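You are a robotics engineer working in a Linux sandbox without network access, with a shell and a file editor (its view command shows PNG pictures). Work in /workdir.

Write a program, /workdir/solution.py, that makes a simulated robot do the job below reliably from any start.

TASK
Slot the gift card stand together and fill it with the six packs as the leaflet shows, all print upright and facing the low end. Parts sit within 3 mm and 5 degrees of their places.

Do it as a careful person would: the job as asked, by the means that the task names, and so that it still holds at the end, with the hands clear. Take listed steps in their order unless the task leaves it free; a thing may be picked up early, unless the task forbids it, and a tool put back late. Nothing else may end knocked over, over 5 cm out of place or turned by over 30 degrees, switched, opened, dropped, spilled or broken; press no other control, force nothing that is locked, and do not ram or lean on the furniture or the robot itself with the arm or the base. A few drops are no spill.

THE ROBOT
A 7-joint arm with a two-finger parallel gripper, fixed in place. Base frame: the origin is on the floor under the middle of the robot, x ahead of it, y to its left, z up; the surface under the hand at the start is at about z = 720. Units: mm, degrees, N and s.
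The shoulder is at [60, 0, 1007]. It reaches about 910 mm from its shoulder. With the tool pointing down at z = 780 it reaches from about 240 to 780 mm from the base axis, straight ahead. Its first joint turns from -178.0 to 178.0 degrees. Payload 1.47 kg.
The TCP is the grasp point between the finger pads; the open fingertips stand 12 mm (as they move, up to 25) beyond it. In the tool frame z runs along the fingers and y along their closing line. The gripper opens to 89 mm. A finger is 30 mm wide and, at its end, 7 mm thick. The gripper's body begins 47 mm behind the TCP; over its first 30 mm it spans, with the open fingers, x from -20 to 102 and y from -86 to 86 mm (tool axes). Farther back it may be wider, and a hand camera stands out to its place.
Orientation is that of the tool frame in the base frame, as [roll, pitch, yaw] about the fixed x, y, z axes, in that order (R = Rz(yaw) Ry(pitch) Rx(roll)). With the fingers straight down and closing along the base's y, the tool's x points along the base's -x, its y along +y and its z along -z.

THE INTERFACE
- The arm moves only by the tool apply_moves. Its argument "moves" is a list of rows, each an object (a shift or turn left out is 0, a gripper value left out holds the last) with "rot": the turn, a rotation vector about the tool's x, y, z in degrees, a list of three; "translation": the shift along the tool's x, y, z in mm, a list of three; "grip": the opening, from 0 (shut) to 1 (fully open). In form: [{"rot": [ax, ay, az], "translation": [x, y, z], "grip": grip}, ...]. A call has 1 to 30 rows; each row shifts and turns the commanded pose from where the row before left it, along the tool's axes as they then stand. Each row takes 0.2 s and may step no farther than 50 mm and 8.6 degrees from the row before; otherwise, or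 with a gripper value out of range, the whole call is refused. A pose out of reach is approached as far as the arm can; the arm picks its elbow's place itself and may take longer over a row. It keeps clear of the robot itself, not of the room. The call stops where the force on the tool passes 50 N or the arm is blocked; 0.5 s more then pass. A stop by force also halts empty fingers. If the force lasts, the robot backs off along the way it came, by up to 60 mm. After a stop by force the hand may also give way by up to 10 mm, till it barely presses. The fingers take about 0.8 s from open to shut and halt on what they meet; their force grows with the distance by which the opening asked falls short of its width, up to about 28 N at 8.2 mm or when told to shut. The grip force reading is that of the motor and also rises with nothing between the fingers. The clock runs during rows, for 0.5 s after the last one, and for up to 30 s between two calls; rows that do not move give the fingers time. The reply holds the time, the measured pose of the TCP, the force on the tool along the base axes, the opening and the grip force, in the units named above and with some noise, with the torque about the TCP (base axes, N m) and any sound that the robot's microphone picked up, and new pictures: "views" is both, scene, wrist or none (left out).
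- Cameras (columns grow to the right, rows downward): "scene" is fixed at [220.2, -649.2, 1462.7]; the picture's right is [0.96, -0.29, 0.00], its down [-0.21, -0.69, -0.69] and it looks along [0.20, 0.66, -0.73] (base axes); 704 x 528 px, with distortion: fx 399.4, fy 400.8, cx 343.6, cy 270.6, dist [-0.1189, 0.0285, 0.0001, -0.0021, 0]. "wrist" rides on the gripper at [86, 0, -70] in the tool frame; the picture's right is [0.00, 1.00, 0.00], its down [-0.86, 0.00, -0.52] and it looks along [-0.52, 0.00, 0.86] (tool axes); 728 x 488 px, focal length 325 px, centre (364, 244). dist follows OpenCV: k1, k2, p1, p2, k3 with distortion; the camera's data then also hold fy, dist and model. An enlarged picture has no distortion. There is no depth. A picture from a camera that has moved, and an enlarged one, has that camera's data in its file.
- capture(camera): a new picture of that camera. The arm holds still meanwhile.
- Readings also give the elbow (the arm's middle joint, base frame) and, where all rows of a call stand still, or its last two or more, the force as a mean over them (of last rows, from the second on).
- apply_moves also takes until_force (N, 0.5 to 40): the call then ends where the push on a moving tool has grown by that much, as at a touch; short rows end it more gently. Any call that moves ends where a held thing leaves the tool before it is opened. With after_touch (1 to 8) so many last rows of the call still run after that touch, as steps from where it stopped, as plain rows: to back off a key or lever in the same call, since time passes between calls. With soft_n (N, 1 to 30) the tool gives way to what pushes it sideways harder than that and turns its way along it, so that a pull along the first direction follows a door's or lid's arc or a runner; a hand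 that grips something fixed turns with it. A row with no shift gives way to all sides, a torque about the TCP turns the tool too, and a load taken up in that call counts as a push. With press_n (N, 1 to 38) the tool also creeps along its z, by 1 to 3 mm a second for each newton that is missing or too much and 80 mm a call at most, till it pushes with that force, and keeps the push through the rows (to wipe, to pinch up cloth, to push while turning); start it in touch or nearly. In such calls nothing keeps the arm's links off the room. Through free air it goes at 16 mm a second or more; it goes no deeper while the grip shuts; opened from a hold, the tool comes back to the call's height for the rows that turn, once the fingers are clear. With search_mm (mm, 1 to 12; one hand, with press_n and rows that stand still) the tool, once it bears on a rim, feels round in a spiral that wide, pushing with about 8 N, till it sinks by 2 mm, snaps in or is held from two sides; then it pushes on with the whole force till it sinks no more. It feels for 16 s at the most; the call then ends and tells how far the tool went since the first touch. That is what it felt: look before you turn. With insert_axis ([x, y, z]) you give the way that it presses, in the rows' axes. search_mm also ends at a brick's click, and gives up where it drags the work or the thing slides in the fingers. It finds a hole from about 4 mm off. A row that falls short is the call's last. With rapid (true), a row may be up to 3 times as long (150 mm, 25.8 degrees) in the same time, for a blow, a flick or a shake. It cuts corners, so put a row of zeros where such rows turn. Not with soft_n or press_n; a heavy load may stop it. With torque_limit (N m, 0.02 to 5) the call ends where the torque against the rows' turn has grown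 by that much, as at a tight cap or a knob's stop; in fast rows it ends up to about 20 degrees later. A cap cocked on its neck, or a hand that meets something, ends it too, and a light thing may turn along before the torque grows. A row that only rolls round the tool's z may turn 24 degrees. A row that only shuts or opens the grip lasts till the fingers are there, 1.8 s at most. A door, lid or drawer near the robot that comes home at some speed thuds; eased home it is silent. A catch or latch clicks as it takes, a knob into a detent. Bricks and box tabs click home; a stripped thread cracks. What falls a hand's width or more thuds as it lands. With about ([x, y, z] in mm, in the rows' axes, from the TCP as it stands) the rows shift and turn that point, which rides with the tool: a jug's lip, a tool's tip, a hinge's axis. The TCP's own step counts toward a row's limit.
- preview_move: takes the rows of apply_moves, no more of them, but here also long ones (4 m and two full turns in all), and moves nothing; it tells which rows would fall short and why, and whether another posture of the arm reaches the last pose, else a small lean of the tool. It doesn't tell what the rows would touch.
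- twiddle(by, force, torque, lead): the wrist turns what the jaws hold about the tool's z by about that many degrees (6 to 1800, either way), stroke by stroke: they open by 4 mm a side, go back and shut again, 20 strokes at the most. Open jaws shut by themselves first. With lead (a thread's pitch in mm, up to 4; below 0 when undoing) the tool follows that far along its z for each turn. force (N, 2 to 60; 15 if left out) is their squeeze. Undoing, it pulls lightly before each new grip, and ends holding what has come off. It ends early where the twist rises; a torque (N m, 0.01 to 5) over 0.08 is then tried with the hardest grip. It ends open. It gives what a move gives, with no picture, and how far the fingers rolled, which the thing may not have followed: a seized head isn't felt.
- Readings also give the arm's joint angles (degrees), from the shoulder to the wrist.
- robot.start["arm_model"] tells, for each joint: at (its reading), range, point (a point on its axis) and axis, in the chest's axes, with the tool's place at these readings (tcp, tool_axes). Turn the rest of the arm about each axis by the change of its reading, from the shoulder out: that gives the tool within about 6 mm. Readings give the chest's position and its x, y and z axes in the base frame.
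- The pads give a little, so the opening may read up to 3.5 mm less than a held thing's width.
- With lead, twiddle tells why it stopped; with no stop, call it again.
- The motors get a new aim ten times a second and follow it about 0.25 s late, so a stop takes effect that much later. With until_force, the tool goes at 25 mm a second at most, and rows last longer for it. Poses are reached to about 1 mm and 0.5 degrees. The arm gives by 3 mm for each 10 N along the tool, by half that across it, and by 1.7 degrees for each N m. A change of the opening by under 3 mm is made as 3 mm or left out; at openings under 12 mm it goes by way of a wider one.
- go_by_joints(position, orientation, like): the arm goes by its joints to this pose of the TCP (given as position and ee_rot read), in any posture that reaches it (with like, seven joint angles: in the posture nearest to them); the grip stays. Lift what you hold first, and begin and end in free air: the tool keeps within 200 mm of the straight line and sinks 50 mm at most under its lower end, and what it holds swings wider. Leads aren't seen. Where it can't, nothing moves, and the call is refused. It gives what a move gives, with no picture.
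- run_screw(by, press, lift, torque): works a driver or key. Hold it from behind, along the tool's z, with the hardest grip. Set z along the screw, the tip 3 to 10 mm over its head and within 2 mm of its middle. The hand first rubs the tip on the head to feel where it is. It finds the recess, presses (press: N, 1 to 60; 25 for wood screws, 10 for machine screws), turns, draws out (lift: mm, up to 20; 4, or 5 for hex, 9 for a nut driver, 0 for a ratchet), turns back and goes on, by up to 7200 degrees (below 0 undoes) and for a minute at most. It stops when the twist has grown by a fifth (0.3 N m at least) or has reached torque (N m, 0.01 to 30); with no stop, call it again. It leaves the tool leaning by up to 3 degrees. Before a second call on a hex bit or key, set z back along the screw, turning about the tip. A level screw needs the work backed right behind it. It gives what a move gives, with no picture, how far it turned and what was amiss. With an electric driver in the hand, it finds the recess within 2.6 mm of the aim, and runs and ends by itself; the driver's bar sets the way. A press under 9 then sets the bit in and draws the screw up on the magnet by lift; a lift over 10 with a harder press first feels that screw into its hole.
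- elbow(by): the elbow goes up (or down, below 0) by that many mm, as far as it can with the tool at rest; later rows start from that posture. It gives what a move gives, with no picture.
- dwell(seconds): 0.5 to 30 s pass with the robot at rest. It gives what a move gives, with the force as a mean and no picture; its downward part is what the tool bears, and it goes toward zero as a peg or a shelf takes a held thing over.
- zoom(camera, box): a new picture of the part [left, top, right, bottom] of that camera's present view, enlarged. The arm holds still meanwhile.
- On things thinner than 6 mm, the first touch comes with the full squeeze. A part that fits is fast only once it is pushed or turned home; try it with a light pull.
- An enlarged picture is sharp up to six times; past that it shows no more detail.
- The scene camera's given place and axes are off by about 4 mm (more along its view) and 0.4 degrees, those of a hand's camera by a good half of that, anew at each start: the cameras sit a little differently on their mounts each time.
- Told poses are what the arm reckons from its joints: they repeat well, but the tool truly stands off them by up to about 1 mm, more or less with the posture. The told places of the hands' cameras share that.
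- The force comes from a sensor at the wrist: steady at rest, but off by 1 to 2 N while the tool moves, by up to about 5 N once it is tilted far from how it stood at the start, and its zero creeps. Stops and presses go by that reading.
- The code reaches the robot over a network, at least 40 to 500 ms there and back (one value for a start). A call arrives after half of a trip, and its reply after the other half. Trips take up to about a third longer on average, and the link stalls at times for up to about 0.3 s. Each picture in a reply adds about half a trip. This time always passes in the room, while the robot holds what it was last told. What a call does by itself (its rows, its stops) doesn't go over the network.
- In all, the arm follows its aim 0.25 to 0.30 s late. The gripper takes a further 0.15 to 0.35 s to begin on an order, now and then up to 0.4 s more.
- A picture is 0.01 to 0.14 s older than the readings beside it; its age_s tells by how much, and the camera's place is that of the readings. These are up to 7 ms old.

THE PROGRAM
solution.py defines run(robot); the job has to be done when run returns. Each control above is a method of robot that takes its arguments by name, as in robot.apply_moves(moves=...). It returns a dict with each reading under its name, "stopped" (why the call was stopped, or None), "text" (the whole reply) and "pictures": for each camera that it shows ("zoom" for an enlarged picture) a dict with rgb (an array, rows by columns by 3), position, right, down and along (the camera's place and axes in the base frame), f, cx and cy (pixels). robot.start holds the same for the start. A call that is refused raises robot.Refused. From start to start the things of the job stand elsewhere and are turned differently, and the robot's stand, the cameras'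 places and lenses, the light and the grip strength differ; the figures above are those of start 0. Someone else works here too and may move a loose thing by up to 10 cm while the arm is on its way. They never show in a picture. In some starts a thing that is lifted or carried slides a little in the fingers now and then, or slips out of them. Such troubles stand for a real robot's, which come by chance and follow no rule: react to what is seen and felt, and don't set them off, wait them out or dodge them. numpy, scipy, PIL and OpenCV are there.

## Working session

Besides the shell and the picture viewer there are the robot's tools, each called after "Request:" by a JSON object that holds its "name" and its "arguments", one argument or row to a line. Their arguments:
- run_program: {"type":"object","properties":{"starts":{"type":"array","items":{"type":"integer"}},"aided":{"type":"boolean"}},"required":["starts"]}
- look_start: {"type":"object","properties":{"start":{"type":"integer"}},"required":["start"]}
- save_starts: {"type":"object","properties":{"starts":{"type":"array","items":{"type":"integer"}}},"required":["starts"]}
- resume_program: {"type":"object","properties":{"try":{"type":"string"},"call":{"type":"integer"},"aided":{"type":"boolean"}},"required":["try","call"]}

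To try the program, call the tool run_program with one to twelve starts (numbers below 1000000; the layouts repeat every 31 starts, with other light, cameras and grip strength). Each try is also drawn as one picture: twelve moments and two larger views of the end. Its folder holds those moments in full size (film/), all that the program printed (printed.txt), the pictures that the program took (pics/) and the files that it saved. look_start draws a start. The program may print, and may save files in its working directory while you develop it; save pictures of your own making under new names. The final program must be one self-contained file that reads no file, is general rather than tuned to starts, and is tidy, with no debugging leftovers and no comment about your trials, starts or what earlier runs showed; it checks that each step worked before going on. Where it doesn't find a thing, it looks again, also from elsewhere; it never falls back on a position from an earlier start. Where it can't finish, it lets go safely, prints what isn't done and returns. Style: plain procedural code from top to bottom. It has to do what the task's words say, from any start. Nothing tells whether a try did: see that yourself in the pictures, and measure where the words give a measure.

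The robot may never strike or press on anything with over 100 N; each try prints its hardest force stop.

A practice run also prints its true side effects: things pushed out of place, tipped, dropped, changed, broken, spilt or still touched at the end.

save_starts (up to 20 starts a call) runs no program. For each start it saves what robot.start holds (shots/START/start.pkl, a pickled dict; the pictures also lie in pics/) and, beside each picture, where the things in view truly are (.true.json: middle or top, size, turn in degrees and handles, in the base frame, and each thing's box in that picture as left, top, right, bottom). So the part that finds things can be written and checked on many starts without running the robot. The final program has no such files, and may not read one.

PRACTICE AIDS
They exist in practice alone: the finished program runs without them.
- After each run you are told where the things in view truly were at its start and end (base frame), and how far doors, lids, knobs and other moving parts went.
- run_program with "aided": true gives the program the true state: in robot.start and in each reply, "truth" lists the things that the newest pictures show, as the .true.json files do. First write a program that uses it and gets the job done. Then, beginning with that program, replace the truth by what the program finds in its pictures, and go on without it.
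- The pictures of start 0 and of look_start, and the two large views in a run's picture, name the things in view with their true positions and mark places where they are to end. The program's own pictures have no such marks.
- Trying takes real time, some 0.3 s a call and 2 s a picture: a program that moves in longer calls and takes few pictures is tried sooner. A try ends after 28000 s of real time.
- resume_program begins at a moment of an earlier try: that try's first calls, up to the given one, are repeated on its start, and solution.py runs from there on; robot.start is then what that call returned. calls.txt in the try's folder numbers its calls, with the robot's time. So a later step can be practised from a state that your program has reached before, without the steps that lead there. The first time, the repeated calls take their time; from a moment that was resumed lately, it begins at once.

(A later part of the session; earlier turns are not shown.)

```bash
cd /workdir; cat src/a_geom.py src/b_parts.py src/c_arm.py
```

```text
"""Slots the gift card stand together and fills it with the six packs.

Every thing is a set of boxes with a pose. The wrist camera finds the poses by
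fitting the boxes' edges to its pictures, and every move is checked against them.
Lengths are in mm and angles in degrees.
"""
from itertools import product
from types import SimpleNamespace

import cv2
import numpy as np
from numpy.linalg import inv, norm
from scipy.optimize import least_squares
from scipy.spatial.transform import Rotation

TABLE = 720
state = SimpleNamespace()
world = {}


# ---------------------------------------------------------------- poses

def frame(at=(0, 0, 0), turn=(0, 0, 0)):
    pose = np.eye(4)
    pose[:3, :3] = cv2.Rodrigues(np.radians(np.array(turn, float)))[0]
    pose[:3, 3] = at
    return pose


def frames(changes):
    poses = np.tile(np.eye(4), (len(changes), 1, 1))
    poses[:, :3, :3] = Rotation.from_rotvec(changes[:, 3:], degrees=True).as_matrix()
    poses[:, :3, 3] = changes[:, :3]
    return poses


def shift(x, y, z):
    return frame((x, y, z))


def rot_x(angle):
    return frame(turn=(angle, 0, 0))


def rot_y(angle):
    return frame(turn=(0, angle, 0))


def rot_z(angle):
    return frame(turn=(0, 0, angle))


def apply(pose, points):
    return np.asarray(points, float) @ pose[:3, :3].T + pose[:3, 3]


def turn_of(pose):
    return Rotation.from_matrix(pose[..., :3, :3]).as_rotvec(degrees=True)


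def heading(vector):
    return np.degrees(np.arctan2(vector[1], vector[0]))


def wrap(angle):
    return (angle + 180) % 360 - 180


def between(start, end, step=10.0, turn=4.0):
    """Poses on the straight way from start to end, without start."""
    change = inv(start) @ end
    spin = turn_of(change)
    count = int(max(1, np.ceil(norm(change[:3, 3]) / step), np.ceil(norm(spin) / turn)))
    return [start @ frame(change[:3, 3] * k / count, spin * k / count) for k in range(1, count + 1)]


def box(x, y, z):
    """A box from its three ranges; a single number stands for plus and minus that much."""
    return np.array([sorted(r) if np.ndim(r) else (-r, r) for r in (x, y, z)], float).T


# ---------------------------------------------------------------- the things

RACK = {"left side": 130, "right side": 176, "front": 222, "front divider": 268, "back divider": 314, "header": 360}
PACKS = ("purple", "teal", "orange", "green", "red", "blue")
PLACES = {"left side": shift(-74, 0, -8) @ rot_z(90), "right side": shift(74, 0, -8) @ rot_z(90),
          "header": shift(0, 39, 56), "back divider": shift(0, 13, 28), "front divider": shift(0, -13, 0),
          "front": shift(0, -39, 0), "purple": shift(-40, 26, 98.5), "teal": shift(40, 26, 98.5),
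          "orange": shift(-40, 0, 70.5), "green": shift(40, 0, 70.5), "red": shift(-40, -26, 42.5),
          "blue": shift(40, -26, 42.5)}
TINTS = {"red": (0.9, -0.14), "orange": (0.45, -0.78), "green": (-0.45, -0.48), "teal": (-0.63, -0.04),
         "blue": (-0.3, 0.37), "purple": (0.26, 0.39), "side": (-0.25, -0.08), "header": (0.32, 0.1),
         "front": (0.17, -0.75), "divider": (0.06, -0.17), "cork": (0.27, -0.42), "grey": (0, 0)}


def thing(kind, boxes, edges, pose=None):
    return SimpleNamespace(kind=kind, boxes=np.array(boxes), edges=np.array(edges, float), pose=pose,
                           pivot=np.zeros(3), in_hand=None, placed=False, label_seen=False)


def box_edges(corners, bottom=True):
    """The edges of a box as pairs of points."""
    edges = []
    for axis, first, second in product(range(3), range(2), range(2)):
        ends = corners.copy()
        ends[:, (axis + 1) % 3] = corners[first, (axis + 1) % 3]
        ends[:, (axis + 2) % 3] = corners[second, (axis + 2) % 3]
        if bottom or ends[1, 2] > corners[0, 2]:
            edges.append(ends)
    return edges


def block(kind, corners, pose=None):
    return thing(kind, [corners], box_edges(corners), pose)


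def panel(kind, columns):
    """A 4 mm panel made of columns (left, right, bottom, top); x runs along it and z up from its foot."""
    points = [(x, top) for left, right, _, top in columns for x in (left, right)]
    points += [(x, bottom) for left, right, bottom, _ in columns[::-1] for x in (right, left)]
    points = np.array([a for a, b in zip(points, points[1:] + points[:1]) if a != b])
    before, after = points - np.roll(points, 1, 0), np.roll(points, -1, 0) - points
    chamfer = (norm(before, axis=1) == 2) & (norm(after, axis=1) == 2)
    outline = points[((before * after).sum(1) == 0) & ~chamfer]
    edges = []
    for (x, z), (next_x, next_z) in zip(outline, np.roll(outline, -1, 0)):
        edges += [[(x, y, z), (next_x, y, next_z)] for y in (-2, 2)] + [[(x, -2, z), (x, 2, z)]]
    return thing(kind, [box(column[:2], 2, column[2:]) for column in columns], edges)


def side_panel():
    cuts, depths = (-13, -4.5, -2.5, 2.5, 4.5, 13), (0, 2, 16, 2, 0)
    return panel("side", [(x + cuts[k], x + cuts[k + 1], 0, top - depths[k])
                          for x, top in ((-39, 36), (-13, 64), (13, 92), (39, 120)) for k in range(5)])


def cross_panel(kind, height, slot):
    cuts, depths = (-90, -78.5, -76.5, -71.5, -69.5, 69.5, 71.5, 76.5, 78.5, 90), (0, 2, slot, 2)
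    return panel(kind, [(cuts[k], cuts[k + 1], depths[k % 4], height) for k in range(9)])


def stand_base():
    boxes = [box(95, 64, (-16, 0)), box(68, (-10.3, 15.7), (0, 28)), box(68, (15.7, 47), (0, 56))]
    boxes += [box(9, (y - 9, y + 9), (z, z + 12)) for y, z in ((-26, 0), (0, 28), (26, 56))]
    edges = [edge for corners in boxes for edge in box_edges(corners, bottom=False)]
    for x in (-74, 74):
        edges += box_edges(box((x - 3.4, x + 3.4), 53.5, (0, 0.01)), bottom=False)
    return thing("base", boxes, [edge for edge in edges if norm(edge[1] - edge[0]) > 1])


def kit_board():
    """The board with the holders of panels and packs; its origin is the middle of its top."""
    holders = [box((u + side * 2.5, u + side * 7.5), (-75, -5), (0, 12)) for u in RACK.values() for side in (-1, 1)]
    holders += [box((u - 15, u + 15), (v - 2.5, v + 2.5), (0, 8))
                for u in (-335, -246) for v in (-54, -28, 15, 41, 84, 110)]
    boxes = [box(370, 150, (-9, 0))] + holders
    return thing("board", boxes, [edge for corners in boxes for edge in box_edges(corners, bottom=False)
                                  if norm(edge[1] - edge[0]) > 20])


def leaflet():
    """The sheet on its easel; the origin is the middle of its lower edge on the table."""
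    lines = [[(-200, 0, z), (200, 0, z)] for z in (7, 94, 181, 268)]
    lines += [[(x, 0, 94), (x, 0, 268)] for x in (-200, -100, 0, 100, 200)]
    return thing("leaflet", [box(210, (0, 20), (0, 299))], box_edges(box(210, (0, 4), (0, 299))) + lines)


def corners_of(item):
    """The corners of the box round the thing, in its own frame."""
    return np.array(list(product(*zip(item.boxes[:, 0].min(0), item.boxes[:, 1].max(0)))))


# ---------------------------------------------------------------- arm and hand

CAMERA = np.array([[0, -0.855, -0.518, 86], [1, 0, 0, 0], [0, -0.518, 0.855, -70], [0, 0, 0, 1]])
JOINT_LOW = np.array([-165, -100, -170, 36, -165, 15])
JOINT_HIGH = np.array([165, 105, 170, 160, 165, 165])


def tip_length(opening):
    """How far the fingertips stand beyond the TCP."""
    return np.sqrt(55 ** 2 - (opening / 2 - 9) ** 2) - 30


def hand_boxes(opening):
    tip, gap = tip_length(opening), opening / 2
    elbow = np.interp(opening, (0, 25, 58, 89), (53, 64, 78, 87))
    boxes = []
    for side in (-1, 1):
        boxes += [box(16, (side * gap, side * (gap + 7)), (tip - 41, tip)),
                  box(8, (side * (gap + 7), side * (gap + 15)), (tip - 41, tip - 8)),
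                  box(14, (side * (gap + 5), side * (gap + 24)), (tip - 62, tip - 36)),
                  box(8, (side * (gap + 20), side * elbow), (-95, tip - 52))]
    return np.array(boxes + [
        box(24, 52, (-75, -47)), box(37, 52, (-150, -75)), box((-58, -32), 28, (-122, -82)),
        box((73, 112), 15, (-102, -64)), box((36, 80), 8, (-132, -85)), box(40, (-56, 40), (-292, -150))])


def forward(joints):
    """Tool poses, joint points and joint axes for rows of joint angles."""
    model = state.arm
    joints = np.atleast_2d(joints)
    pose = np.tile(state.chest, (len(joints), 1, 1))
    points, axes = [], []
    for k in range(7):
        axis, point = np.array(model["axis"][k]), np.array(model["point"][k])
        axis = axis / norm(axis)
        points.append(pose[:, :3, :3] @ point + pose[:, :3, 3])
        axes.append(pose[:, :3, :3] @ axis)
        angle = np.radians(joints[:, k] - model["at"][k])[:, None, None]
        cross = np.cross(np.eye(3), axis)
        step = np.tile(np.eye(4), (len(joints), 1, 1))
        step[:, :3, :3] += np.sin(angle) * cross + (1 - np.cos(angle)) * (cross @ cross)
        step[:, :3, 3] = point - step[:, :3, :3] @ point
        pose = pose @ step
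    tool = shift(*model["tcp"])
    tool[:3, :3] = np.array(model["tool_axes"]).T
    return pose @ tool, np.stack(points, 1), np.stack(axes, 1)


def inverse(poses):
    """Elbow-up joint angles that come nearest to each pose, and whether they reach it."""
    poses = np.reshape(poses, (-1, 4, 4))
    wrist = poses[:, :3, 3] - 247 * poses[:, :3, 2] - state.shoulder
    joints = np.tile([0.0, 0, 0, 90, 0, 90, 0], (len(poses), 1))
    joints[:, 0] = heading(wrist.T)
    start = forward(joints)[0]
    local = np.einsum("nji,njk->nik", start[:, :3, :3], poses[:, :3, :3])
    joints[:, 6] = heading((local[:, 0, 0] + local[:, 1, 1], local[:, 1, 0] - local[:, 0, 1]))
    for _ in range(30):
        now, points, axes = forward(joints)
        spin = Rotation.from_matrix(poses[:, :3, :3] @ now[:, :3, :3].transpose(0, 2, 1)).as_rotvec()
        error = np.hstack([poses[:, :3, 3] - now[:, :3, 3], 400 * spin])
        if abs(error).max() < 0.05:
            break
        slope = np.concatenate([np.cross(axes, now[:, None, :3, 3] - points), 400 * axes], 2)
        slope[:, 2] = 0
        for _ in range(2):
            pull = np.linalg.solve(slope.transpose(0, 2, 1) @ slope + 100 * np.eye(6), error[..., None])
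            change = np.degrees(slope @ pull)[..., 0]
            at_limit = np.where(change[:, :6] < 0, joints[:, :6] <= JOINT_LOW, joints[:, :6] >= JOINT_HIGH)
            slope[:, :6][at_limit] = 0
        joints += change / np.maximum(1, abs(change).max(1, keepdims=True) / 20)
        joints[:, :6] = np.clip(joints[:, :6], JOINT_LOW, JOINT_HIGH)
    joints[:, 6] = wrap(joints[:, 6])
    return joints, (abs(error).max(1) < 0.5) & (abs(joints[:, 6]) < roll_limit(joints))


def roll_limit(joints):
    """How far the hand can roll: a bent arm adds to the last joint's range by swinging its elbow."""
    return np.interp(joints[..., 3], (45, 95), (168, 187))


def solids(pose, boxes):
    """Boxes placed in the room: centres, axes and half sizes."""
    return (apply(pose, boxes.mean(1)), np.broadcast_to(pose[:3, :3], (len(boxes), 3, 3)),
            (boxes[:, 1] - boxes[:, 0]) / 2)


def joined(groups):
    return tuple(np.concatenate(part) for part in zip(*groups))


def obstacles(without=()):
    return joined([solids(thing.pose, thing.boxes) for name, thing in world.items()
                   if name not in without and thing is not state.held and thing.pose is not None])


def gap_between(first, second):
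    """A lower bound on the distance between two sets of solids, below zero where they overlap."""
    (centre_a, axes_a, half_a), (centre_b, axes_b, half_b) = first, second
    apart = centre_b[None] - centre_a[:, None]
    near = norm(np.maximum(abs(np.einsum("abi,bij->abj", apart, axes_b)) - half_b, 0), axis=2)
    a, b = np.nonzero(near - norm(half_a, axis=1)[:, None] < 40)
    if not len(a):
        return 40.0
    dir_a, dir_b = axes_a[a].transpose(0, 2, 1), axes_b[b].transpose(0, 2, 1)
    crossed = np.cross(dir_a[:, :, None], dir_b[:, None]).reshape(-1, 9, 3)
    length = norm(crossed, axis=2, keepdims=True)
    lines = np.concatenate([dir_a, dir_b, np.where(length > 0.01, crossed / (length + 1e-9), dir_a[:, :1])], 1)
    reach = abs(lines @ axes_a[a]) @ half_a[a][..., None] + abs(lines @ axes_b[b]) @ half_b[b][..., None]
    return min(40.0, (abs(lines @ apart[a, b][..., None]) - reach).max(1).min())


def arm_solids(joints):
    """The wrist and the forearm at each row of joint angles."""
    _, points, axes = forward(joints)
    groups = []
    for point, axis in zip(points, axes):
        pose = shift(*point[5])
        pose[:3, :3] = np.c_[np.cross(axis[5], axis[4]), axis[5], axis[4]]
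        groups.append(solids(pose, box(60, 85, (-330, 55))[None]))
    return groups


def clearance(poses, opening, others, load=None):
    """The least room for hand, arm and load at these tool poses; None where one is out of reach."""
    joints, reached = inverse(poses)
    if not reached.all() or abs(wrap(np.diff(joints, axis=0))).max(initial=0) > 60:
        return None
    return room_along(poses, joints, opening, others, load)


def room_along(poses, joints, opening, others, load=None):
    hand = hand_boxes(opening)
    groups = [solids(pose, hand) for pose in poses] + arm_solids(joints)
    if load:
        groups += [solids(pose @ load.in_hand, load.boxes) for pose in poses]
    return gap_between(joined(groups), others)


# ---------------------------------------------------------------- moving

def note(reading):
    state.reading = reading
    state.tool = shift(*reading["position"])
    state.tool[:3, :3] = Rotation.from_euler("xyz", reading["ee_rot"], degrees=True).as_matrix()
    if state.held:
        state.held.pose = state.tool @ state.held.in_hand


def follow(poses, **options):
    """Takes the tool through the poses, one row each. False where it was stopped or fell short."""
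    poses = [state.tool] + list(poses)
    changes = [inv(a) @ b for a, b in zip(poses, poses[1:])]
    rows = [{"translation": change[:3, 3].tolist(), "rot": turn_of(change).tolist()} for change in changes]
    rows.append({})
    for first in range(0, len(rows), 30):
        note(state.robot.apply_moves(moves=rows[first:first + 30], **options))
        if state.reading["stopped"]:
            return False
    return norm(state.tool[:3, 3] - poses[-1][:3, 3]) < 6


def slide(goal, step=10.0, **options):
    return follow(between(state.tool, goal, step), **options)


def set_opening(opening):
    note(state.robot.apply_moves(moves=[{"grip": opening / 89}, {}]))
    state.opening = opening


def route(start, goal, opening, load=None, others=None):
    """Tool poses that lead from start over all things to goal, or None."""
    others = others or obstacles()
    ends, reached = inverse([start, goal])
    if not reached[1]:
        return None
    if start is state.tool:
        ends[0, 6] = state.reading["joint angles"][6] + wrap(ends[0, 6] - state.reading["joint angles"][6])
    nearer = ends[0, 6] + wrap(ends[1, 6] - ends[0, 6])
    if abs(nearer) < roll_limit(ends[1]) - 3:
        ends[1, 6] = nearer
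    needed = min(20, *(room_along([pose], [joints], opening, others, load) - 1.5
                       for pose, joints in zip((start, goal), ends)))
    for height in np.arange(0, 420, 35) + min(start[2, 3], goal[2, 3]):
        vias = inverse([shift(0, 0, max(0, height - pose[2, 3])) @ pose for pose in (start, goal)])[0]
        vias[:, 6] = ends[:, 6]
        corners = [ends[0], *vias, ends[1]]
        joints = np.vstack([np.linspace(a, b, int(abs(b - a).max() / 2) + 2)[1:] for a, b in zip(corners, corners[1:])])
        poses = forward(joints)[0]
        if room_along(poses, joints, opening, others, load) >= needed:
            return list(poses)
    return None


def travel(goal):
    """Moves clear of all things to the goal. False where there is no way or the arm was stopped."""
    poses = route(state.tool, goal, state.opening, state.held)
    if poses is None:
        return False
    rows = [state.tool]
    for pose in poses[:-1] + [goal]:
        change = inv(rows[-1]) @ pose
        if pose is goal or norm(change[:3, 3]) > 16 or norm(turn_of(change)) > 4:
            rows += between(rows[-1], pose, 45, 8.4)
    for attempt in range(2):
        if follow(rows[1:] if attempt == 0 else between(state.tool, goal)):
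            break
        if state.reading["stopped"] or norm(state.tool[:3, 3] - goal[:3, 3]) > 25:
            return False
    sag = forward(inverse(goal)[0])[1][0, 3, 2] - state.reading["elbow"][2]
    if sag > 25:
        note(state.robot.elbow(by=float(sag)))
    return True
```

```bash
cd /workdir; cat src/d_vision.py src/e_colour.py
```

```text
# ---------------------------------------------------------------- pictures

def make_view(data, tool, opening):
    told = np.eye(4)
    told[:3] = np.c_[data["right"], data["down"], data["along"], data["position"]]
    light = np.log(cv2.GaussianBlur(data["rgb"].astype(np.float32), (0, 0), 0.8) + 8)
    return SimpleNamespace(told=told, f=data["f"], centre=np.array([data["cx"], data["cy"]]), light=light,
                           size=np.array(light.shape[1::-1]), hand=solids(tool, hand_boxes(opening)[:10]), maps={})


def picture(points=None):
    """A wrist picture, enlarged round the points if there are any."""
    whole = state.whole_view
    middle = half = whole.size / 2
    if points is not None:
        seen = apply(inv(state.tool @ CAMERA @ state.mount), points)
        pixels = np.clip(whole.centre + whole.f * seen[:, :2] / np.maximum(seen[:, 2:], 10), 0, whole.size)
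        half = half * np.clip(((np.ptp(pixels, axis=0) + 50) / whole.size).max(), 0.3, 1)
        middle = np.clip((pixels.min(0) + pixels.max(0)) / 2, half, whole.size - half)
    reply = state.robot.zoom(camera="wrist", box=np.r_[middle - half, middle + half].round().astype(int).tolist())
    return make_view(reply["pictures"]["zoom"], state.tool, max(0, state.reading["grip_width"]))


def eye(view):
    return view.told @ state.mount


def project(view, points):
    """Pixels of points that are given in the camera's own frame."""
    return view.centre + view.f * points[..., :2] / np.maximum(points[..., 2:], 1)


def in_picture(view, pixels, border=0):
    return ((pixels > border) & (pixels < view.size - border)).all(-1)


def read(image, pixels):
    """The image's values at the pixels, zero outside it."""
    flat = np.clip(pixels.reshape(-1, 2) - 0.5, -5, 5000).astype(np.float32)
    values = np.concatenate([cv2.remap(image, flat[None, k:k + 30000], None, cv2.INTER_LINEAR)[0]
                             for k in range(0, len(flat), 30000)])
    return values.reshape(pixels.shape[:-1] + image.shape[2:])


def blocked(start, points, group, grow=0.0):
    """Which of the points the solids hide from start."""
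    centres, axes, half = group
    origin = np.einsum("bi,bij->bj", start - centres, axes)
    rays = np.einsum("pi,bij->pbj", points - start, axes) + 1e-9
    low, high = (-half - grow - origin) / rays, (half + grow - origin) / rays
    enter, leave = np.minimum(low, high).max(2), np.maximum(low, high).min(2)
    return ((enter < leave) & (leave > 0) & (enter < 1)).any(1)


def hidden(view, item, points):
    """Which of these room points other things or the hand hide."""
    others = [solids(other.pose, other.boxes) for other in world.values()
              if other is not item and other.pose is not None and other.kind not in ("board", "room")]
    return blocked(eye(view)[:3, 3], points, joined(others + [view.hand]), 0.8)


# ---------------------------------------------------------------- fitting edges

def edge_samples(view, item):
    """Visible points on the thing's edges in its own frame, and the edges' normals in the picture."""
    to_camera = inv(eye(view)) @ item.pose
    starts, spans = item.edges[:, 0], item.edges[:, 1] - item.edges[:, 0]
    lengths = norm(spans, axis=1)
    distances = norm(apply(to_camera, starts + spans / 2), axis=1)
    counts = np.clip(lengths * view.f / distances / 6, 2, 50).astype(int)
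    index = np.repeat(np.arange(len(counts)), counts)
    share = np.concatenate([(np.arange(count) + 0.5) / count for count in counts])
    points = starts[index] + spans[index] * (0.5 + (share - 0.5) * (1 - 2 / lengths[index]))[:, None]
    seen = apply(to_camera, points)
    pixels = project(view, seen)
    along = project(view, apply(to_camera, points + 0.1 * spans[index] / lengths[index, None])) - pixels
    keep = in_picture(view, pixels, 4) & (seen[:, 2] > 15) & (norm(along, axis=1) * seen[:, 2] > 0.015 * view.f)
    points, along = points[keep], along[keep]
    placed = apply(item.pose, points)
    keep = ~hidden(view, item, placed) & ~blocked(eye(view)[:3, 3], placed, solids(item.pose, item.boxes), -0.02)
    return points[keep], along[keep, ::-1] * (1, -1) / norm(along[keep], axis=1, keepdims=True)


def edge_strength(view, pixels, normals, blur):
    """How clearly the picture has edges with these normals at these pixels, from 0 to 1."""
    if blur not in view.maps:
        dx, dy = (cv2.Sobel(view.light, -1, *order, scale=1 / 8) for order in ((1, 0), (0, 1)))
        doubled = np.dstack([(dx * dx - dy * dy).sum(2), 2 * (dx * dy).sum(2)])
        view.maps[blur] = cv2.GaussianBlur(doubled / (norm(doubled, axis=2, keepdims=True) + 0.002), (0, 0), blur)
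    wanted = np.c_[normals[:, 0] ** 2 - normals[:, 1] ** 2, 2 * normals[:, 0] * normals[:, 1]]
    return np.maximum(0, (read(view.maps[blur], pixels) * wanted).sum(-1))


def edge_offsets(view, pixels, normals, radius):
    """How far along each normal the likeliest edge lies, and how steep it is."""
    steps = np.arange(-radius - 1, radius + 1.01, 0.5)
    line = pixels[:, None] + normals[:, None] * steps[:, None]
    profile = sum(read(view.light, line + side * normals[:, None, ::-1] * (1, -1)) for side in (-2, 0, 2)) / 3
    slope = norm(profile[:, 2:] - profile[:, :-2], axis=2)
    before, middle, after = slope[:, :-2], slope[:, 1:-1], slope[:, 2:]
    steps = steps[2:-2]
    merit = ((middle >= before) & (middle >= after)) * np.sqrt(middle) * np.exp(-0.5 * (steps / radius) ** 2)
    best = np.arange(len(pixels)), merit.argmax(1)
    fine = 0.25 * (before - after)[best] / ((before - 2 * middle + after)[best] - 1e-6)
    return steps[best[1]] + np.clip(fine, -0.5, 0.5), middle[best] * (merit[best] > 0)


def pixel_slopes(view, item, points, normals):
    """Pixels, depths, and the change along the normals per mm and degree of the thing and of the camera."""
    to_camera = inv(eye(view)) @ item.pose
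    seen = apply(to_camera, points)
    pull = np.c_[normals, -(normals * seen[:, :2]).sum(1) / seen[:, 2]] * view.f / seen[:, 2:]
    own = pull @ to_camera[:3, :3]
    return (project(view, seen), seen[:, 2], np.c_[own, np.radians(np.cross(points - item.pivot, own))],
            -np.c_[pull, np.radians(np.cross(seen, pull))])


def nudged(item, changes):
    """The thing's pose after each row of shifts and turns about its pivot."""
    return item.pose @ shift(*item.pivot) @ frames(changes) @ shift(*-item.pivot)


def refine(items, views, spread, radii=(3, 2, 2), mount_spread=1e-4):
    """Moves the things, and the camera on its mount, so that their edges meet those in the pictures."""
    stiffness = 1 / np.concatenate([np.broadcast_to(s, 6) for s in [spread] * len(items) + [mount_spread]]).clip(1e-4) ** 2
    moved = np.zeros(len(stiffness))
    for radius in radii:
        rows, offsets, noises = [np.zeros((0, len(moved)))], [[]], [[]]
        for (k, item), view in product(enumerate(items), views):
            points, normals = edge_samples(view, item)
            if len(points):
                pixels, depths, own, camera = pixel_slopes(view, item, points, normals)
                offset, slope = edge_offsets(view, pixels, normals, radius)
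                row = np.zeros((len(points), len(moved)))
                row[:, 6 * k:6 * k + 6], row[:, -6:] = own, camera
                found = slope > 0.025
                rows.append(row[found])
                offsets.append(offset[found])
                noises.append(np.hypot(np.maximum(0.5, radius / 5), 0.2 * view.f / depths[found]))
        rows, offsets, noises = np.vstack(rows), np.concatenate(offsets), np.concatenate(noises)
        step = np.zeros(len(moved))
        for _ in range(6):
            weighted = rows.T / (noises ** 2 + (offsets - rows @ step) ** 2) / 2
            step = np.linalg.solve(weighted @ rows + np.diag(stiffness), weighted @ offsets - stiffness * moved)
        moved += step
        for k, item in enumerate(items):
            item.pose = nudged(item, step[None, 6 * k:6 * k + 6])[0]
        state.mount = state.mount @ frame(*step[-6:].reshape(2, 3))


def weighted_samples(item, views, ranges):
    """Edge samples of each view, weighted by how much they tell about the shifts and turns in the ranges."""
    samples = [(view, *edge_samples(view, item)) for view in views]
    samples = [sample for sample in samples if len(sample[1])]
    slopes = [pixel_slopes(view, item, points, normals)[2] * ranges for view, points, normals in samples]
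    spread = inv(sum(slope.T @ slope for slope in slopes) + 100 * np.eye(6))
    weights = [((slope @ spread) * slope).sum(1) ** 0.5 for slope in slopes]
    total = sum(weight.sum() for weight in weights) + 0.2
    return [(*sample, weight / total) for sample, weight in zip(samples, weights)]


def support(item, views, ranges=(3, 3, 3, 2, 2, 2)):
    """How well the pictures show the thing's edges where it is taken to be, from 0 to 1."""
    return sum(edge_strength(view, pixel_slopes(view, item, points, normals)[0], normals, 0.7) @ weights
               for view, points, normals, weights in weighted_samples(item, views, ranges))


def locate(item, views, ranges, slack=(0.5, 0.5, 0.5, 0.3, 0.3, 0.3), budget=6000):
    """Searches the ranges (shifts and turns in the thing's own frame) for its edges. Returns the support."""
    ranges = np.array(ranges, float)
    samples = weighted_samples(item, views, ranges)
    if not samples:
        return 0.0
    rates = np.sqrt(sum(weights @ pixel_slopes(view, item, *rest)[2] ** 2 for view, *rest, weights in samples))
    for blur in (1, 1.5, 2, 3, 4, 6, 9, 13):
        counts = 2 * np.round(ranges * rates / (1.5 * blur)).astype(int) + 1
        if counts.prod() <= budget:
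            break
    changes = np.array(list(product(*(np.linspace(-r, r, n) * (n > 1) for r, n in zip(ranges, counts)))))
    poses = nudged(item, changes)
    scores = np.zeros(len(poses))
    for (view, points, normals, weights), first in product(samples, range(0, len(poses), 2000)):
        every = 1 + len(points) // 300
        to_camera = inv(eye(view)) @ poses[first:first + 2000]
        seen = points[::every] @ to_camera[:, :3, :3].transpose(0, 2, 1) + to_camera[:, None, :3, 3]
        strengths = edge_strength(view, project(view, seen), normals[::every], blur)
        scores[first:first + 2000] += strengths @ weights[::every] * every
    results = []
    while len(results) < 4 and scores.max() > 0:
        best = scores.argmax()
        scores[norm((changes - changes[best]) * rates, axis=1) < 2.5 * blur] = 0
        item.pose = poses[best]
        refine([item], views, np.maximum(ranges / 2, slack), [r for r in (13, 9, 6, 4, 3) if r <= 2 * blur + 1] + [2, 2])
        results.append((support(item, views, ranges), item.pose))
    best, item.pose = max(results, key=lambda result: result[0], default=(0.0, poses[len(poses) // 2]))
    return best


# ---------------------------------------------------------------- finding by colour

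def tints(view):
    """Each pixel's nearest entry in TINTS, or -1 where it is too dark to tell."""
    if "tints" not in view.maps:
        light = view.light - state.grey
        tint = light[..., ::2] - light[..., 1:2]
        nearest = np.argmin([norm(tint - np.float32(centre), axis=2) for centre in TINTS.values()], 0)
        view.maps["tints"] = np.where(view.light.max(2) > np.log(42), nearest, -1)
    return view.maps["tints"]


def tinted(view, *names):
    return np.isin(tints(view), [list(TINTS).index(name) for name in names]).astype(np.float32)


def balance_white(views):
    """Takes the commonest pale colour, which is the table's, for grey."""
    light = np.vstack([view.light[::4, ::4].reshape(-1, 3) for view in views])
    light = light[light.min(1) > np.log(70)]
    tint = light[:, ::2] - light[:, 1:2]
    centre = np.zeros(2)
    for radius in (0.25, 0.15, 0.08, 0.05):
        centre = np.median(tint[norm(tint - centre, axis=1) < radius], 0)
    state.grey = np.float32([centre[0], 0, centre[1]])


def find_board(views):
    """The pose of the cork oblong that grey table lies round, up to a half turn, and how clearly it shows."""
    cell = 8
    xs = np.arange(-1200, 1200, cell)
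    plane = np.dstack([*np.meshgrid(xs, xs), np.full((len(xs), len(xs)), TABLE + 9)])
    cork, grey = (np.max([read(tinted(view, name), project(view, apply(inv(eye(view)), plane))) for view in views], 0)
                  for name in ("cork", "grey"))
    offsets = np.dstack([*np.meshgrid(*[np.arange(-58, 59) * cell] * 2), np.zeros((117, 117))])
    best = (-1, None)
    for yaw in range(0, 180, 2):
        outside = (abs(apply(rot_z(-yaw), offsets)[..., :2]) - (370, 150)).max(2)
        inner, ring = outside < 0, (outside > 0) & (outside < 50)
        score = (cv2.filter2D(cork, -1, np.float32(inner / inner.sum()), borderType=cv2.BORDER_CONSTANT)
                 * cv2.filter2D(grey, -1, np.float32(ring / ring.sum()), borderType=cv2.BORDER_CONSTANT))
        if score.max() > best[0]:
            best = (score.max(), shift(*plane.reshape(-1, 3)[score.argmax()]) @ rot_z(yaw))
    return best


def evidence(view, name, blur):
    """A picture that is positive on the thing's colour, negative on the background and zero on what may hide it."""
    item = world[name]
    tint = name if item.kind == "pack" else item.kind
    size = int(view.f / 45) | 1
    own = cv2.morphologyEx(tinted(view, tint), cv2.MORPH_OPEN, np.ones((2, 2)))
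    own = cv2.morphologyEx(own, cv2.MORPH_CLOSE, cv2.getStructuringElement(cv2.MORPH_ELLIPSE, (size, size)))
    image = np.where(own > 0, 1, -0.6 * tinted(view, "cork", "grey", "divider") - 0.1).astype(np.float32)
    groups = [solids(other.pose, other.boxes) for other in world.values()
              if other is not item and other.pose is not None and other.kind == tint]
    for centre, axes, half in zip(*joined(groups + [view.hand])):
        seen = apply(inv(eye(view)), centre + np.array(list(product((-1, 1), repeat=3))) * half @ axes.T)
        if seen[:, 2].min() > 5:
            cv2.fillConvexPoly(image, cv2.convexHull(project(view, seen).astype(np.int32)), 0)
    return cv2.GaussianBlur(image, (0, 0), blur * view.f / 325)


def face_samples(item):
    """Points on the thing's faces, with normals as long as the area that each stands for."""
    points, normals = [], []
    for corners, axis, end in product(item.boxes, range(3), range(2)):
        sizes = corners[1] - corners[0]
        counts = np.ceil(sizes / (9 if item.kind == "pack" else 20)).astype(int)
        lines = [corners[0, k] + (np.arange(counts[k]) + 0.5) / counts[k] * sizes[k] for k in range(3)]
        lines[axis] = [corners[end, axis]]
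        face = list(product(*lines))
        if sizes.prod() / sizes[axis] > 100 and (item.kind == "pack" or axis == 1):
            points += face
            normals += [np.eye(3)[axis] * (2 * end - 1) * sizes.prod() / sizes[axis] / len(face)] * len(face)
    return np.array(points), np.array(normals)


def coverage(item, poses, views, images):
    """For each pose, the evidence that the thing's outline takes in, in square mm a picture."""
    points, normals = face_samples(item)
    total = np.zeros(len(poses))
    for view, image in zip(views, images):
        to_camera = inv(eye(view)) @ poses
        turned = to_camera[:, :3, :3].transpose(0, 2, 1)
        seen = points @ turned + to_camera[:, None, :3, 3]
        area = np.maximum(0, -((normals @ turned) * seen).sum(2) / norm(seen, axis=2))
        total += (read(image, project(view, seen)) * area).sum(1)
    return total / len(views)


def find_by_colour(name, views):
    """Searches the whole work area for the thing. Sets its pose and returns the support of its edges."""
    item, board = world[name], world["board"].pose
    grid = apply(board, list(product(range(-560, 500, 12), range(-270, 320, 12), range(0, 150, 20))))
    coarse, fine = ([evidence(view, name, blur) for view in views] for blur in (5, 1.2))
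    votes = sum(read(image, project(view, apply(inv(eye(view)), grid))) for view, image in zip(views, coarse))
    middle = (item.boxes[:, 0].min(0) + item.boxes[:, 1].max(0)) / 2
    rests = [np.eye(4), rot_x(90), rot_y(90)] if item.kind == "pack" else [np.eye(4), rot_x(90), rot_x(-90)]
    random = np.random.default_rng(0)
    results = []
    for _ in range(3):
        spot = grid[votes.argmax()]
        votes[norm(grid - spot, axis=1) < 70] = -np.inf
        for rest in rests:
            changes = np.c_[spot + random.normal(0, 12, (400, 3)), np.zeros((400, 2)), random.uniform(-180, 180, 400)]
            poses = frames(changes) @ rest
            for scale in (8, 6, 4, 3, 2, 1.5, 1):
                scores = coverage(item, poses @ shift(*-middle), views, coarse if scale > 6 else fine)
                poses = poses[np.argsort(-scores)[:10]]
                poses = np.vstack([poses, np.repeat(poses, 15, 0) @ frames(random.normal(0, scale * 0.6, (150, 6)))])
            results.append((scores.max(), poses[0] @ shift(*-middle)))
    results.sort(key=lambda result: -result[0])
    fits = []
    for score, item.pose in results[:3]:
        if score > 0.7 * results[0][0] > 0:
            refine([item], views, (5, 5, 5, 6, 6, 6), (6, 4, 3, 2, 2))
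            fits.append((support(item, views), item.pose))
    best, item.pose = max(fits, key=lambda fit: fit[0], default=(0.0, None))
    return best


def read_print(name, views):
    """Turns the pack's frame so that its label is on the upper half of its front, as far as the pictures tell."""
    item = world[name]
    turns = (np.eye(4), rot_y(180), rot_z(180), rot_x(180))
    patch = list(product(range(-15, 16, 2), [-9], range(12, 23, 2)))
    pale = np.full(4, np.nan)
    for k, turn in enumerate(turns):
        pose, readings = item.pose @ turn, []
        points = apply(pose, patch)
        for view in views:
            ray = eye(view)[:3, 3] - points.mean(0)
            pixels = project(view, apply(inv(eye(view)), points))
            clear = in_picture(view, pixels, 2) & ~hidden(view, item, points)
            facing = -pose[:3, 1] @ ray / norm(ray)
            if facing > 0.25 and clear.mean() > 0.8:
                readings.append((facing * view.f / norm(ray), 1 - read(tinted(view, name), pixels[clear]).mean()))
        if readings:
            pale[k] = max(readings)[1]
    misfit = [np.nansum(abs(pale[[k, k ^ 1, k ^ 2, k ^ 3]] - (1, 0.35, 0, 0))) for k in range(4)]
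    best = np.argmin(misfit + np.array([0, 0.1, 0.05, 0.15]) - 0.1 * np.array([(item.pose @ t)[2, 2] for t in turns]))
    if not item.label_seen or pale[best] > 0.75:
        item.pose, item.label_seen = item.pose @ turns[best], pale[best] > 0.75
    trace("print", name, pale.round(2), best, item.label_seen)
```

```bash
cd /workdir; cat src/f_survey.py src/g_panels.py src/h_run.py src/z_trace.py; cat dev/off.py
```

```text
# ---------------------------------------------------------------- looking round

def view_pose(target, azimuth, pitch, distance):
    """The tool pose whose camera sees the target clear of the fingers, looking that way and that far from plumb."""
    pose = rot_z(azimuth) @ rot_y(203 - pitch)
    ray = apply(rot_z(azimuth) @ rot_y(-pitch), (0, 0, -distance))
    pose[:3, 3] = target - ray - pose[:3, :3] @ CAMERA[:3, 3]
    return pose


def look_at(target, side, pitch, distance):
    """Points the camera at the target, as nearly as it can from that many degrees beside the robot's line to it."""
    azimuth = heading(target - state.shoulder) + side
    changes = sorted(product(range(-60, 61, 15), (0, -10, 10, 20), (0, 60, 140)),
                     key=lambda change: abs(change[0]) + 1.5 * abs(change[1]) + change[2] / 3)
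    poses = [view_pose(target, azimuth + turn, pitch + lean, distance + back) for turn, lean, back in changes]
    joints, reached = inverse(poses)
    others = obstacles()
    for pose, angles in zip(np.array(poses)[reached], joints[reached]):
        if abs(angles[6]) < 168 and room_along([pose], [angles], state.opening, others, state.held) > 25:
            if travel(pose):
                return True
    return False


def views_of(point, sides, pitch=28, distance=400, points=None):
    return [picture(points) for side in sides if look_at(point, side, pitch, distance)]


def find_kit():
    """Looks down from high up until the board shows, and puts board, base and panels into the world."""
    slide(shift(0, 0, max(0, 1120 - state.tool[2, 3])) @ state.tool, 30)
    world["table"] = block("room", box(2000, 2000, (0, TABLE + 280)), np.eye(4))
    views, clarity = [], 0
    for azimuth in (-10, 40, -55, 85, 15):
        goal = view_pose(apply(shift(*state.shoulder[:2], 0) @ rot_z(azimuth), (560, 0, TABLE)), azimuth - 25, 20, 640)
        if not views:
            note(state.robot.go_by_joints(position=goal[:3, 3].tolist(), like=inverse(goal)[0][0].tolist(), orientation=(
                Rotation.from_matrix(goal[:3, :3]).as_euler("xyz", degrees=True).tolist())))
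        else:
            travel(goal)
        views.append(picture())
        if len(views) > 1:
            balance_white(views)
            clarity, pose = find_board(views)
            trace("board", clarity)
            if clarity > 0.35:
                break
    if clarity < 0.2:
        return False
    centre = pose[:3, 3]
    view = min(views, key=lambda v: norm(project(v, apply(inv(eye(v)), centre)) - v.size * (0.5, 0.35)))
    base = world["base"] = stand_base()
    fits = []
    for turn in (0, 180):
        base.pose = pose @ rot_z(turn) @ shift(0, 0, 16)
        fits.append((locate(base, [view], (30, 30, 0, 0, 0, 5)), base.pose, pose @ rot_z(turn)))
    trace("base", [round(fit[0], 2) for fit in fits])
    _, base.pose, pose = max(fits, key=lambda fit: fit[0])
    world["board"] = kit_board()
    world["board"].pose = pose
    world["table"].boxes = box(2000, 2000, (TABLE - 100, TABLE))[None]
    world["unseen"] = block("room", box(700, 400, (0, 165)), pose)
    world["behind"] = block("room", box(700, (200, 700), (0, 270)), pose)
    return True


def calibrate():
    """Finds how the camera sits on its mount from pictures of the base from several sides."""
    base = world["base"]
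    views, seen = [], []
    for side, pitch in ((-70, 22), (-20, 45), (110, 20), (60, 38), (20, 12)):
        if look_at(apply(base.pose, (0, 0, 20)), side, pitch, 290):
            view = picture(apply(base.pose, corners_of(base) * 1.25))
            if locate(base, [view], (24, 24, 8, 0, 0, 3)) > 0.55 or find_base([view]):
                views.append(view)
                seen.append(inv(eye(view)) @ base.pose)
    if len(views) < 3:
        return False
    points = corners_of(base)

    def misfit(values):
        mount, pose = frames(values.reshape(2, 6))
        errors = [apply(view.told @ mount @ local, points) - apply(base.pose @ pose, points)
                  for view, local in zip(views, seen)]
        return np.r_[np.ravel(errors), values[:6] / (4, 4, 6, 0.3, 0.3, 0.3)]

    state.mount, pose = frames(least_squares(misfit, np.zeros(12), loss="cauchy", f_scale=2).x.reshape(2, 6))
    base.pose = levelled(base.pose @ pose)
    refine([base], views, (3, 3, 3, 0.05, 0.05, 1), (4, 3, 2, 2), (3, 3, 3, 0.4, 0.4, 0.4))
    trace("mount", state.mount[:3, 3].round(1), turn_of(state.mount).round(2), len(views), support(base, views))
    return support(base, views) > 0.55


def levelled(pose):
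    return shift(*pose[:3, 3]) @ rot_z(heading(pose[:2, 0]))


def find_base(views):
    """Searches widely for a base that is no longer where it was."""
    base = world["base"]
    before = base.pose
    if locate(base, views[:2], (110, 110, 0, 0, 0, 35), (1, 1, 2, 0.3, 0.3, 1), 60000) > 0.55:
        return True
    base.pose = before
    return False


def survey():
    """Finds the board exactly, and the panels, the leaflet and the packs."""
    board, base = world["board"], world["base"]
    board.pose[2, 3] = base.pose[2, 3] - 16
    spots = ((200, -40, 35), (-120, 60, 40), (-330, 40, 40), (-330, 40, -40), (-120, 60, -40), (200, -40, -35))
    views = [view for u, v, side in spots for view in views_of(apply(board.pose, (u, v, 20)), [side], 28, 420)]
    for name, u in RACK.items():
        item = world[name] = (side_panel() if "side" in name else cross_panel("header", 152, 40) if name == "header"
                              else cross_panel("front", 36, 12) if name == "front" else cross_panel("divider", 64, 40))
        item.pose = board.pose @ shift(u, -40, 0) @ rot_z(90 if item.kind == "side" else -90)
    rough = board.pose
    locate(board, views, (20, 20, 0, 0, 0, 2.5), (1, 1, 0, 0, 0, 0.3))
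    for name in RACK:
        world[name].pose = board.pose @ inv(rough) @ world[name].pose
    for name in RACK:
        trace(name, locate(world[name], views, (4, 1, 0, 0, 0, 0), (1, 0.5, 0, 0.3, 0, 0.3)), off(name, board.pose))
    del world["unseen"]
    sheet = world["leaflet"] = leaflet()
    sheet.pose = board.pose @ shift(-200, 260, -4)
    upright = sheet.edges, sheet.boxes
    sheet.edges = apply(rot_x(-30), sheet.edges)
    sheet.boxes = np.array([box(210, (0.58 * z, 0.58 * z + 60), (z - 26, z)) for z in range(26, 261, 26)])
    if locate(sheet, views[1:5], (160, 80, 0, 0, 0, 20), (1, 1, 1, 0.5, 0.1, 0.5), 40000) > 0.45:
        world["behind"].boxes[0, 0, 1] = 330
    else:
        del world["leaflet"]
    trace("leaflet", support(sheet, views), (inv(board.pose) @ sheet.pose)[:3, 3].round(), turn_of(inv(board.pose) @ sheet.pose).round(1))
    for name in PACKS:
        world[name] = block("pack", box(29, 9, 42.5))
    for name in PACKS:
        clarity = find_by_colour(name, views)
        if clarity < 0.4:
            world[name].pose = None
        trace(name, clarity)
    for name in PACKS:
        if world[name].pose is not None:
            read_print(name, views)
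            trace(name, off(name, board.pose))


# ---------------------------------------------------------------- taking and placing

def grasp(x, z, tilt, width, camera_turn=0):
    """A tool pose that closes along y with its fingertips at x, z and leans towards +x by tilt."""
    return shift(x, 0, z) @ rot_y(180 + tilt) @ rot_z(camera_turn) @ shift(0, 0, -tip_length(width))


def place_of(name):
    return world["base"].pose @ PLACES[name]


def misplacement(item, goal):
    """How far the corners of the thing are from where they would be at the goal, along the goal's axes."""
    return abs(apply(inv(goal) @ item.pose, corners_of(item)) - corners_of(item)).max(0)


def panel_options(name):
    """Ways to hold a panel, best first: the grasp in its frame, and how it is turned about in its place."""
    item = world[name]
    top = item.boxes[:, 1, 2].max()
    if item.kind == "side":
        return [(grasp(30, 78, tilt, 4), np.eye(4)) for tilt in (0, -10, -20)]
    if item.kind == "header":
        return [(grasp(x, top - 26, tilt, 4, 180), np.eye(4)) for x, tilt in ((38, 15), (38, 25), (50, 30))]
    options = []
    for tilt, turn in product((62, 55, 48, 40, 30), (0, 180)):
        corner = np.array([78.5, top - 4]) + 16 * np.array([np.cos(np.radians(tilt)), -np.sin(np.radians(tilt))])
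        options.append((grasp(*corner, tilt, 4), rot_z(turn)))
    return options


def entry(name):
    """How far above its place a part is clear of what it goes into."""
    return {"side": 14, "header": 64, "divider": 64, "front": 36, "pack": 44}[world[name].kind]


def waiting_pose(name, goal):
    """Where a part waits before it goes in: above its place and towards the low end."""
    away = apply(world["base"].pose, (0, -16, 0)) - world["base"].pose[:3, 3]
    return shift(0, 0, entry(name) + 14) @ shift(*away * (world[name].kind not in ("side", "header"))) @ goal


def backed(pose, distance):
    return pose @ shift(0, 0, -distance)


def plan_panel(name, others):
    item = world[name]
    for hold, turn in panel_options(name):
        start, end = item.pose @ hold, place_of(name) @ turn @ hold
        picking = clearance([backed(start, 55), start, shift(0, 0, 35) @ start], 22, others)
        placing = clearance([waiting_pose(name, end), shift(0, 0, entry(name)) @ end, end, backed(end, 45)], 14, others)
        trace("  option", picking, placing)
        if picking is not None and placing is not None and min(picking, placing) > 1:
            return hold, turn
    return None


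def take_hold(item, width):
    """Closes on the thing; from then on it moves with the tool. False where the fingers found something else."""
    set_opening(max(0, width - 7))
    state.opening = width
    if abs(state.reading["grip_width"] - width + 1) > 2.7:
        return False
    in_hand = inv(state.tool) @ item.pose
    closing = in_hand[1, :3] * (abs(in_hand[1, :3]) == abs(in_hand[1, :3]).max())
    square = np.cross(in_hand[:3, :3] @ closing / norm(closing), (0, 1, 0))
    item.in_hand = frame(turn=np.degrees(square)) @ in_hand
    item.in_hand[1, 3] = 0
    item.pivot = apply(inv(item.in_hand), (0, 0, tip_length(width) - 12))
    item.pose = state.tool @ item.in_hand
    state.held = item
    return True


def let_go(opening):
    if state.held:
        state.held.pivot = np.zeros(3)
    state.held = None
    set_opening(opening)


def check_hold(views):
    """Measures how the held thing sits in the fingers. False where it is gone."""
    item = state.held
    if state.reading["grip_width"] < state.opening - 3.6:
        return False
    across = abs(item.in_hand[1, :3]) > 0.7
    ranges = np.r_[6 * ~across, 7 * across]
    before = item.pose
    clarity = locate(item, views, ranges, np.r_[0.4 * across, 0.3 * ~across])
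    trace("  hold", round(clarity, 2), (shift(*-item.pivot) @ inv(before) @ item.pose @ shift(*item.pivot))[:3, 3].round(2), turn_of(inv(before) @ item.pose).round(2))
    item.in_hand = inv(state.tool) @ item.pose
    return clarity > 0.3


def check_base(views):
    """Measures the base again and carries the parts that stand in it along."""
    base = world["base"]
    before = base.pose
    clarity = locate(base, views, (3, 3, 0, 0, 0, 1), (1, 1, 0.3, 0.02, 0.02, 0.3))
    trace("  base", round(clarity, 2), (inv(before) @ base.pose)[:3, 3].round(2), turn_of(inv(before) @ base.pose).round(2))
    if clarity < 0.45:
        base.pose = before
    for item in world.values():
        if item.placed:
            item.pose = base.pose @ inv(before) @ item.pose
    return clarity >= 0.45


def pick_panel(name, hold):
    item = world[name]
    set_opening(22)
    if not travel(backed(item.pose @ hold, 55)):
        return False
    before = item.pose
    clarity = locate(item, [picture()], (3, 2.5, 0, 2, 0, 1), (1, 1, 0.3, 0.5, 0.1, 0.4))
    trace("  rack", round(clarity, 2), (inv(before) @ item.pose)[:3, 3].round(2), turn_of(inv(before) @ item.pose).round(2))
    goal = item.pose @ hold
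    slide(backed(goal, 30))
    if not slide(goal, 5, until_force=6) or not take_hold(item, 4):
        return False
    trace("  gripped", state.reading["grip_width"], err(goal))
    check_hold([picture()])
    return slide(shift(0, 0, 35) @ state.tool, 5)


def insert(name, turn):
    """Lowers the held part into its place. True once it is seen to be down."""
    item = state.held
    tool_at = lambda height, ahead=0: (world["base"].pose @ shift(0, ahead, height) @ PLACES[name] @ turn
                                       @ inv(item.in_hand))
    if not travel(waiting_pose(name, tool_at(0))):
        return False
    for attempt in range(3):
        ahead = -1.2 if item.kind == "divider" else 0
        for height in (entry(name) + 12, entry(name) + 4):
            slide(tool_at(height, ahead), 5)
            views = [picture()]
            if not check_hold(views):
                return False
            check_base(views)
            trace("  hover", err(tool_at(height, ahead)), forces())
        for height in (entry(name) - 4, 23 if item.kind == "divider" else None):
            if height is not None:
                slide(tool_at(height, ahead), 2, until_force=10)
                trace("  stage", err(tool_at(height, ahead)), forces())
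        if item.kind == "divider":
            slide(tool_at(17), 2, until_force=10)
        slide(tool_at(0.3), 2, until_force=12)
        trace("  down", err(tool_at(0)), forces())
        if not check_hold([picture()]):
            return False
        error = misplacement(item, place_of(name) @ turn)
        trace("  error", error.round(1))
        if error[2] < 4:
            return True
        slide(shift(0, 0, entry(name) + 12 - (item.pose[2, 3] - place_of(name)[2, 3])) @ state.tool, 3)
    return False


def fit_panel(name):
    item = world[name]
    plan = plan_panel(name, obstacles([name]))
    if not plan or not pick_panel(name, plan[0]) or not insert(name, plan[1]):
        return False
    let_go(14)
    item.placed = True
    trace("  released", forces())
    slide(backed(state.tool, 45), 5)
    views = [picture()]
    set_opening(60)
    views += views_of(apply(world["base"].pose, (0, 0, 60)), [-25 if state.reading["joint angles"][6] < 0 else 25], 50, 260)
    check_base(views)
    for other, part in world.items():
        if part.placed:
            clarity = locate(part, views, (1.5, 1, 0 if part.kind == "side" else 3, 10 if part.kind == "side" else 1, 0, 0))
            trace("  placed", other, round(clarity, 2), off(other, place_of(other)))
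    return True


def run(robot):
    state.robot, state.arm, state.held, state.opening = robot, robot.start["arm_model"], None, 89
    state.chest = shift(*robot.start["chest position"])
    state.shoulder = apply(state.chest, state.arm["point"][0])
    state.mount, state.grey = np.eye(4), np.zeros(3, np.float32)
    note(robot.start)
    state.whole_view = make_view(robot.start["pictures"]["wrist"], state.tool, 89)
    if not (find_kit() and calibrate()):
        print("no kit")
        return
    survey()
    for name in list(PLACES)[:6]:
        trace("PART", name)
        if not fit_panel(name):
            print("failed", name)
            return


import pickle, copy, time as _time
_log = []
def trace(*a):
    def f(x):
        if isinstance(x, (float, np.floating)): return f"{x:.2f}"
        if isinstance(x, np.ndarray): return "[" + " ".join(f"{v:g}" for v in x.ravel().round(2)) + "]"
        return str(x)
    _log.append(f"{state.reading['t']:6.1f} #{_count[0]} " + " ".join(f(x) for x in a))
def off(name, ref):
    T = inv(ref) @ world[name].pose
    return f"{T[:3,3].round(1).tolist()} {turn_of(T).round(1).tolist()}"
def err(goal):
    B = world['base'].pose[:3, :3]
    return f"e{(B.T @ (state.tool[:3,3] - goal[:3,3])).round(1).tolist()} r{(B.T @ turn_of(state.tool @ inv(goal))).round(1).tolist()}"
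def forces():
    r = state.reading; B = world['base'].pose[:3, :3]
    return f"F{(B.T @ r.get('mean force', r['contact_force'])).round(1).tolist()} T{(B.T @ r['ft_torque']).round(2).tolist()} w{r['grip_width']} {r['stopped'] or ''}"
_count = [0]; _shots = {}
class _Wrap:
    def __init__(s, r): s._r = r; s.start = r.start; s.Refused = r.Refused
    def __getattr__(s, n):
        def call(**k):
            out = getattr(s._r, n)(**k); _count[0] += 1
            if n == 'zoom':
                _shots[_count[0]] = dict(tool=state.tool.copy(), mount=state.mount.copy(), grey=state.grey, width=state.reading['grip_width'], truth=out.get('truth'),
                    world={a: dict(vars(b)) for a, b in copy.deepcopy(world).items()}, held=[a for a, b in world.items() if b is state.held])
            elif out.get('stopped') or 'reach' in out['text'] or 'sound' in out['text'] or 'heard' in out['text']:
                _log.append(f"       #{_count[0]} {n}: " + ' | '.join(l for l in out['text'].split('\n') if not l.startswith(('t:','position','ee_rot','contact','mean f','ft_','grip','joint','elbow:','chest')))[:230])
            return out
        return call
_run = run
def run(robot):
    t = _time.time()
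    try:
        _run(_Wrap(robot))
    except Exception:
        import traceback; _log.append(traceback.format_exc()); print('CRASH')
    open('log.txt', 'w').write('\n'.join(_log) + '\n'); pickle.dump(_shots, open('shots.pkl', 'wb'))
    print('real', round(_time.time() - t))
import sys,glob,json,pickle,time,numpy as np,cv2,os
sys.path.insert(0,'/workdir/dev')
import util
ns={}
for f in sorted(glob.glob('/workdir/src/[a-w]_*.py')): exec(compile(open(f).read(),f,'exec'),ns)
ns['trace']=lambda *a:print(*a); ns['off']=lambda n,r:desc(inv(r)@world[n].pose)
globals().update({k:v for k,v in ns.items() if not k.startswith('__')})
def init(n=0):
    st=pickle.load(open(f'/workdir/shots/{n}/start.pkl','rb'))
    state.arm=st['arm_model']; state.held=None; state.opening=89; state.mount=np.eye(4); state.grey=np.zeros(3)
    state.chest=shift(*st['chest position']); state.shoulder=apply(state.chest,state.arm['point'][0]); world.clear(); return st
def loadview(f,opening=89):
    c=util.load(f); told=np.eye(4); told[:3]=np.c_[c['right'],c['down'],c['along'],c['position']]
    v=make_view(c,told@inv(CAMERA),opening); v.rgb=c['rgb']; v.name=os.path.basename(f); return v
def draw(v,items=None,k=1.0):
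    im=cv2.resize(np.ascontiguousarray(v.rgb[:,:,::-1]),None,fx=k,fy=k,interpolation=cv2.INTER_CUBIC)
    for it in items or [t for t in world.values() if t.pose is not None and len(t.edges)]:
        P,N=edge_samples(v,it)
        if len(P):
            for x,y in project(v,apply(inv(eye(v))@it.pose,P))*k: cv2.circle(im,(int(x),int(y)),1 if k>=1.5 else 0,(0,255,255) if it.kind!='pack' else (255,255,255),-1)
    return im
def show(ims,cols=2,out='/workdir/dev/a.png',rot=True):
    h=max(i.shape[0] for i in ims);w=max(i.shape[1] for i in ims)
    M=np.zeros(((len(ims)+cols-1)//cols*h,cols*w,3),np.uint8)
    for k,i in enumerate(ims): M[k//cols*h:k//cols*h+i.shape[0],k%cols*w:k%cols*w+i.shape[1]]=i[::-1,::-1] if rot else i
    cv2.imwrite(out,M)
def desc(T): return np.r_[T[:3,3],turn_of(T)].round(2).tolist()
def ortho(v,pose,xr,yr,s):
    X,Y=np.meshgrid(np.arange(xr[0],xr[1],1/s),np.arange(yr[1],yr[0],-1/s))
    return read(np.ascontiguousarray(v.rgb[:,:,::-1]),project(v,apply(inv(eye(v))@pose,np.dstack([X,Y,0*X]))))
_cache={}
def restore(run,num):
    """state as it was when call num (a zoom) was taken"""
    d=glob.glob(f'/workdir/runs/{run}*')[0]
    if d not in _cache: _cache[d]=(pickle.load(open(d+'/shots.pkl','rb')),sorted(glob.glob(d+'/pics/*zoom.png')))
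    shots,fs=_cache[d]; keys=sorted(shots); sh=shots[num]; f=fs[keys.index(num)]
    if not hasattr(state,'arm'): init(int(d.split('start')[1])%31)
    import copy
    world.clear(); world.update({k:SimpleNamespace(**copy.deepcopy(v)) for k,v in sh['world'].items()})
    state.mount=sh['mount'].copy(); state.tool=sh['tool']; state.grey=sh['grey']; state.held=world[sh['held'][0]] if sh['held'] else None
    state.reading={'grip_width':sh['width'],'t':0}; state.opening=sh['width']
    c=util.load(f); v=make_view(c,sh['tool'],max(0,sh['width'])); v.rgb=c['rgb']; v.truth=sh['truth']; v.name=os.path.basename(f); return v
def nums(run): 
    d=glob.glob(f'/workdir/runs/{run}*')[0]; return sorted(pickle.load(open(d+'/shots.pkl','rb')))
```

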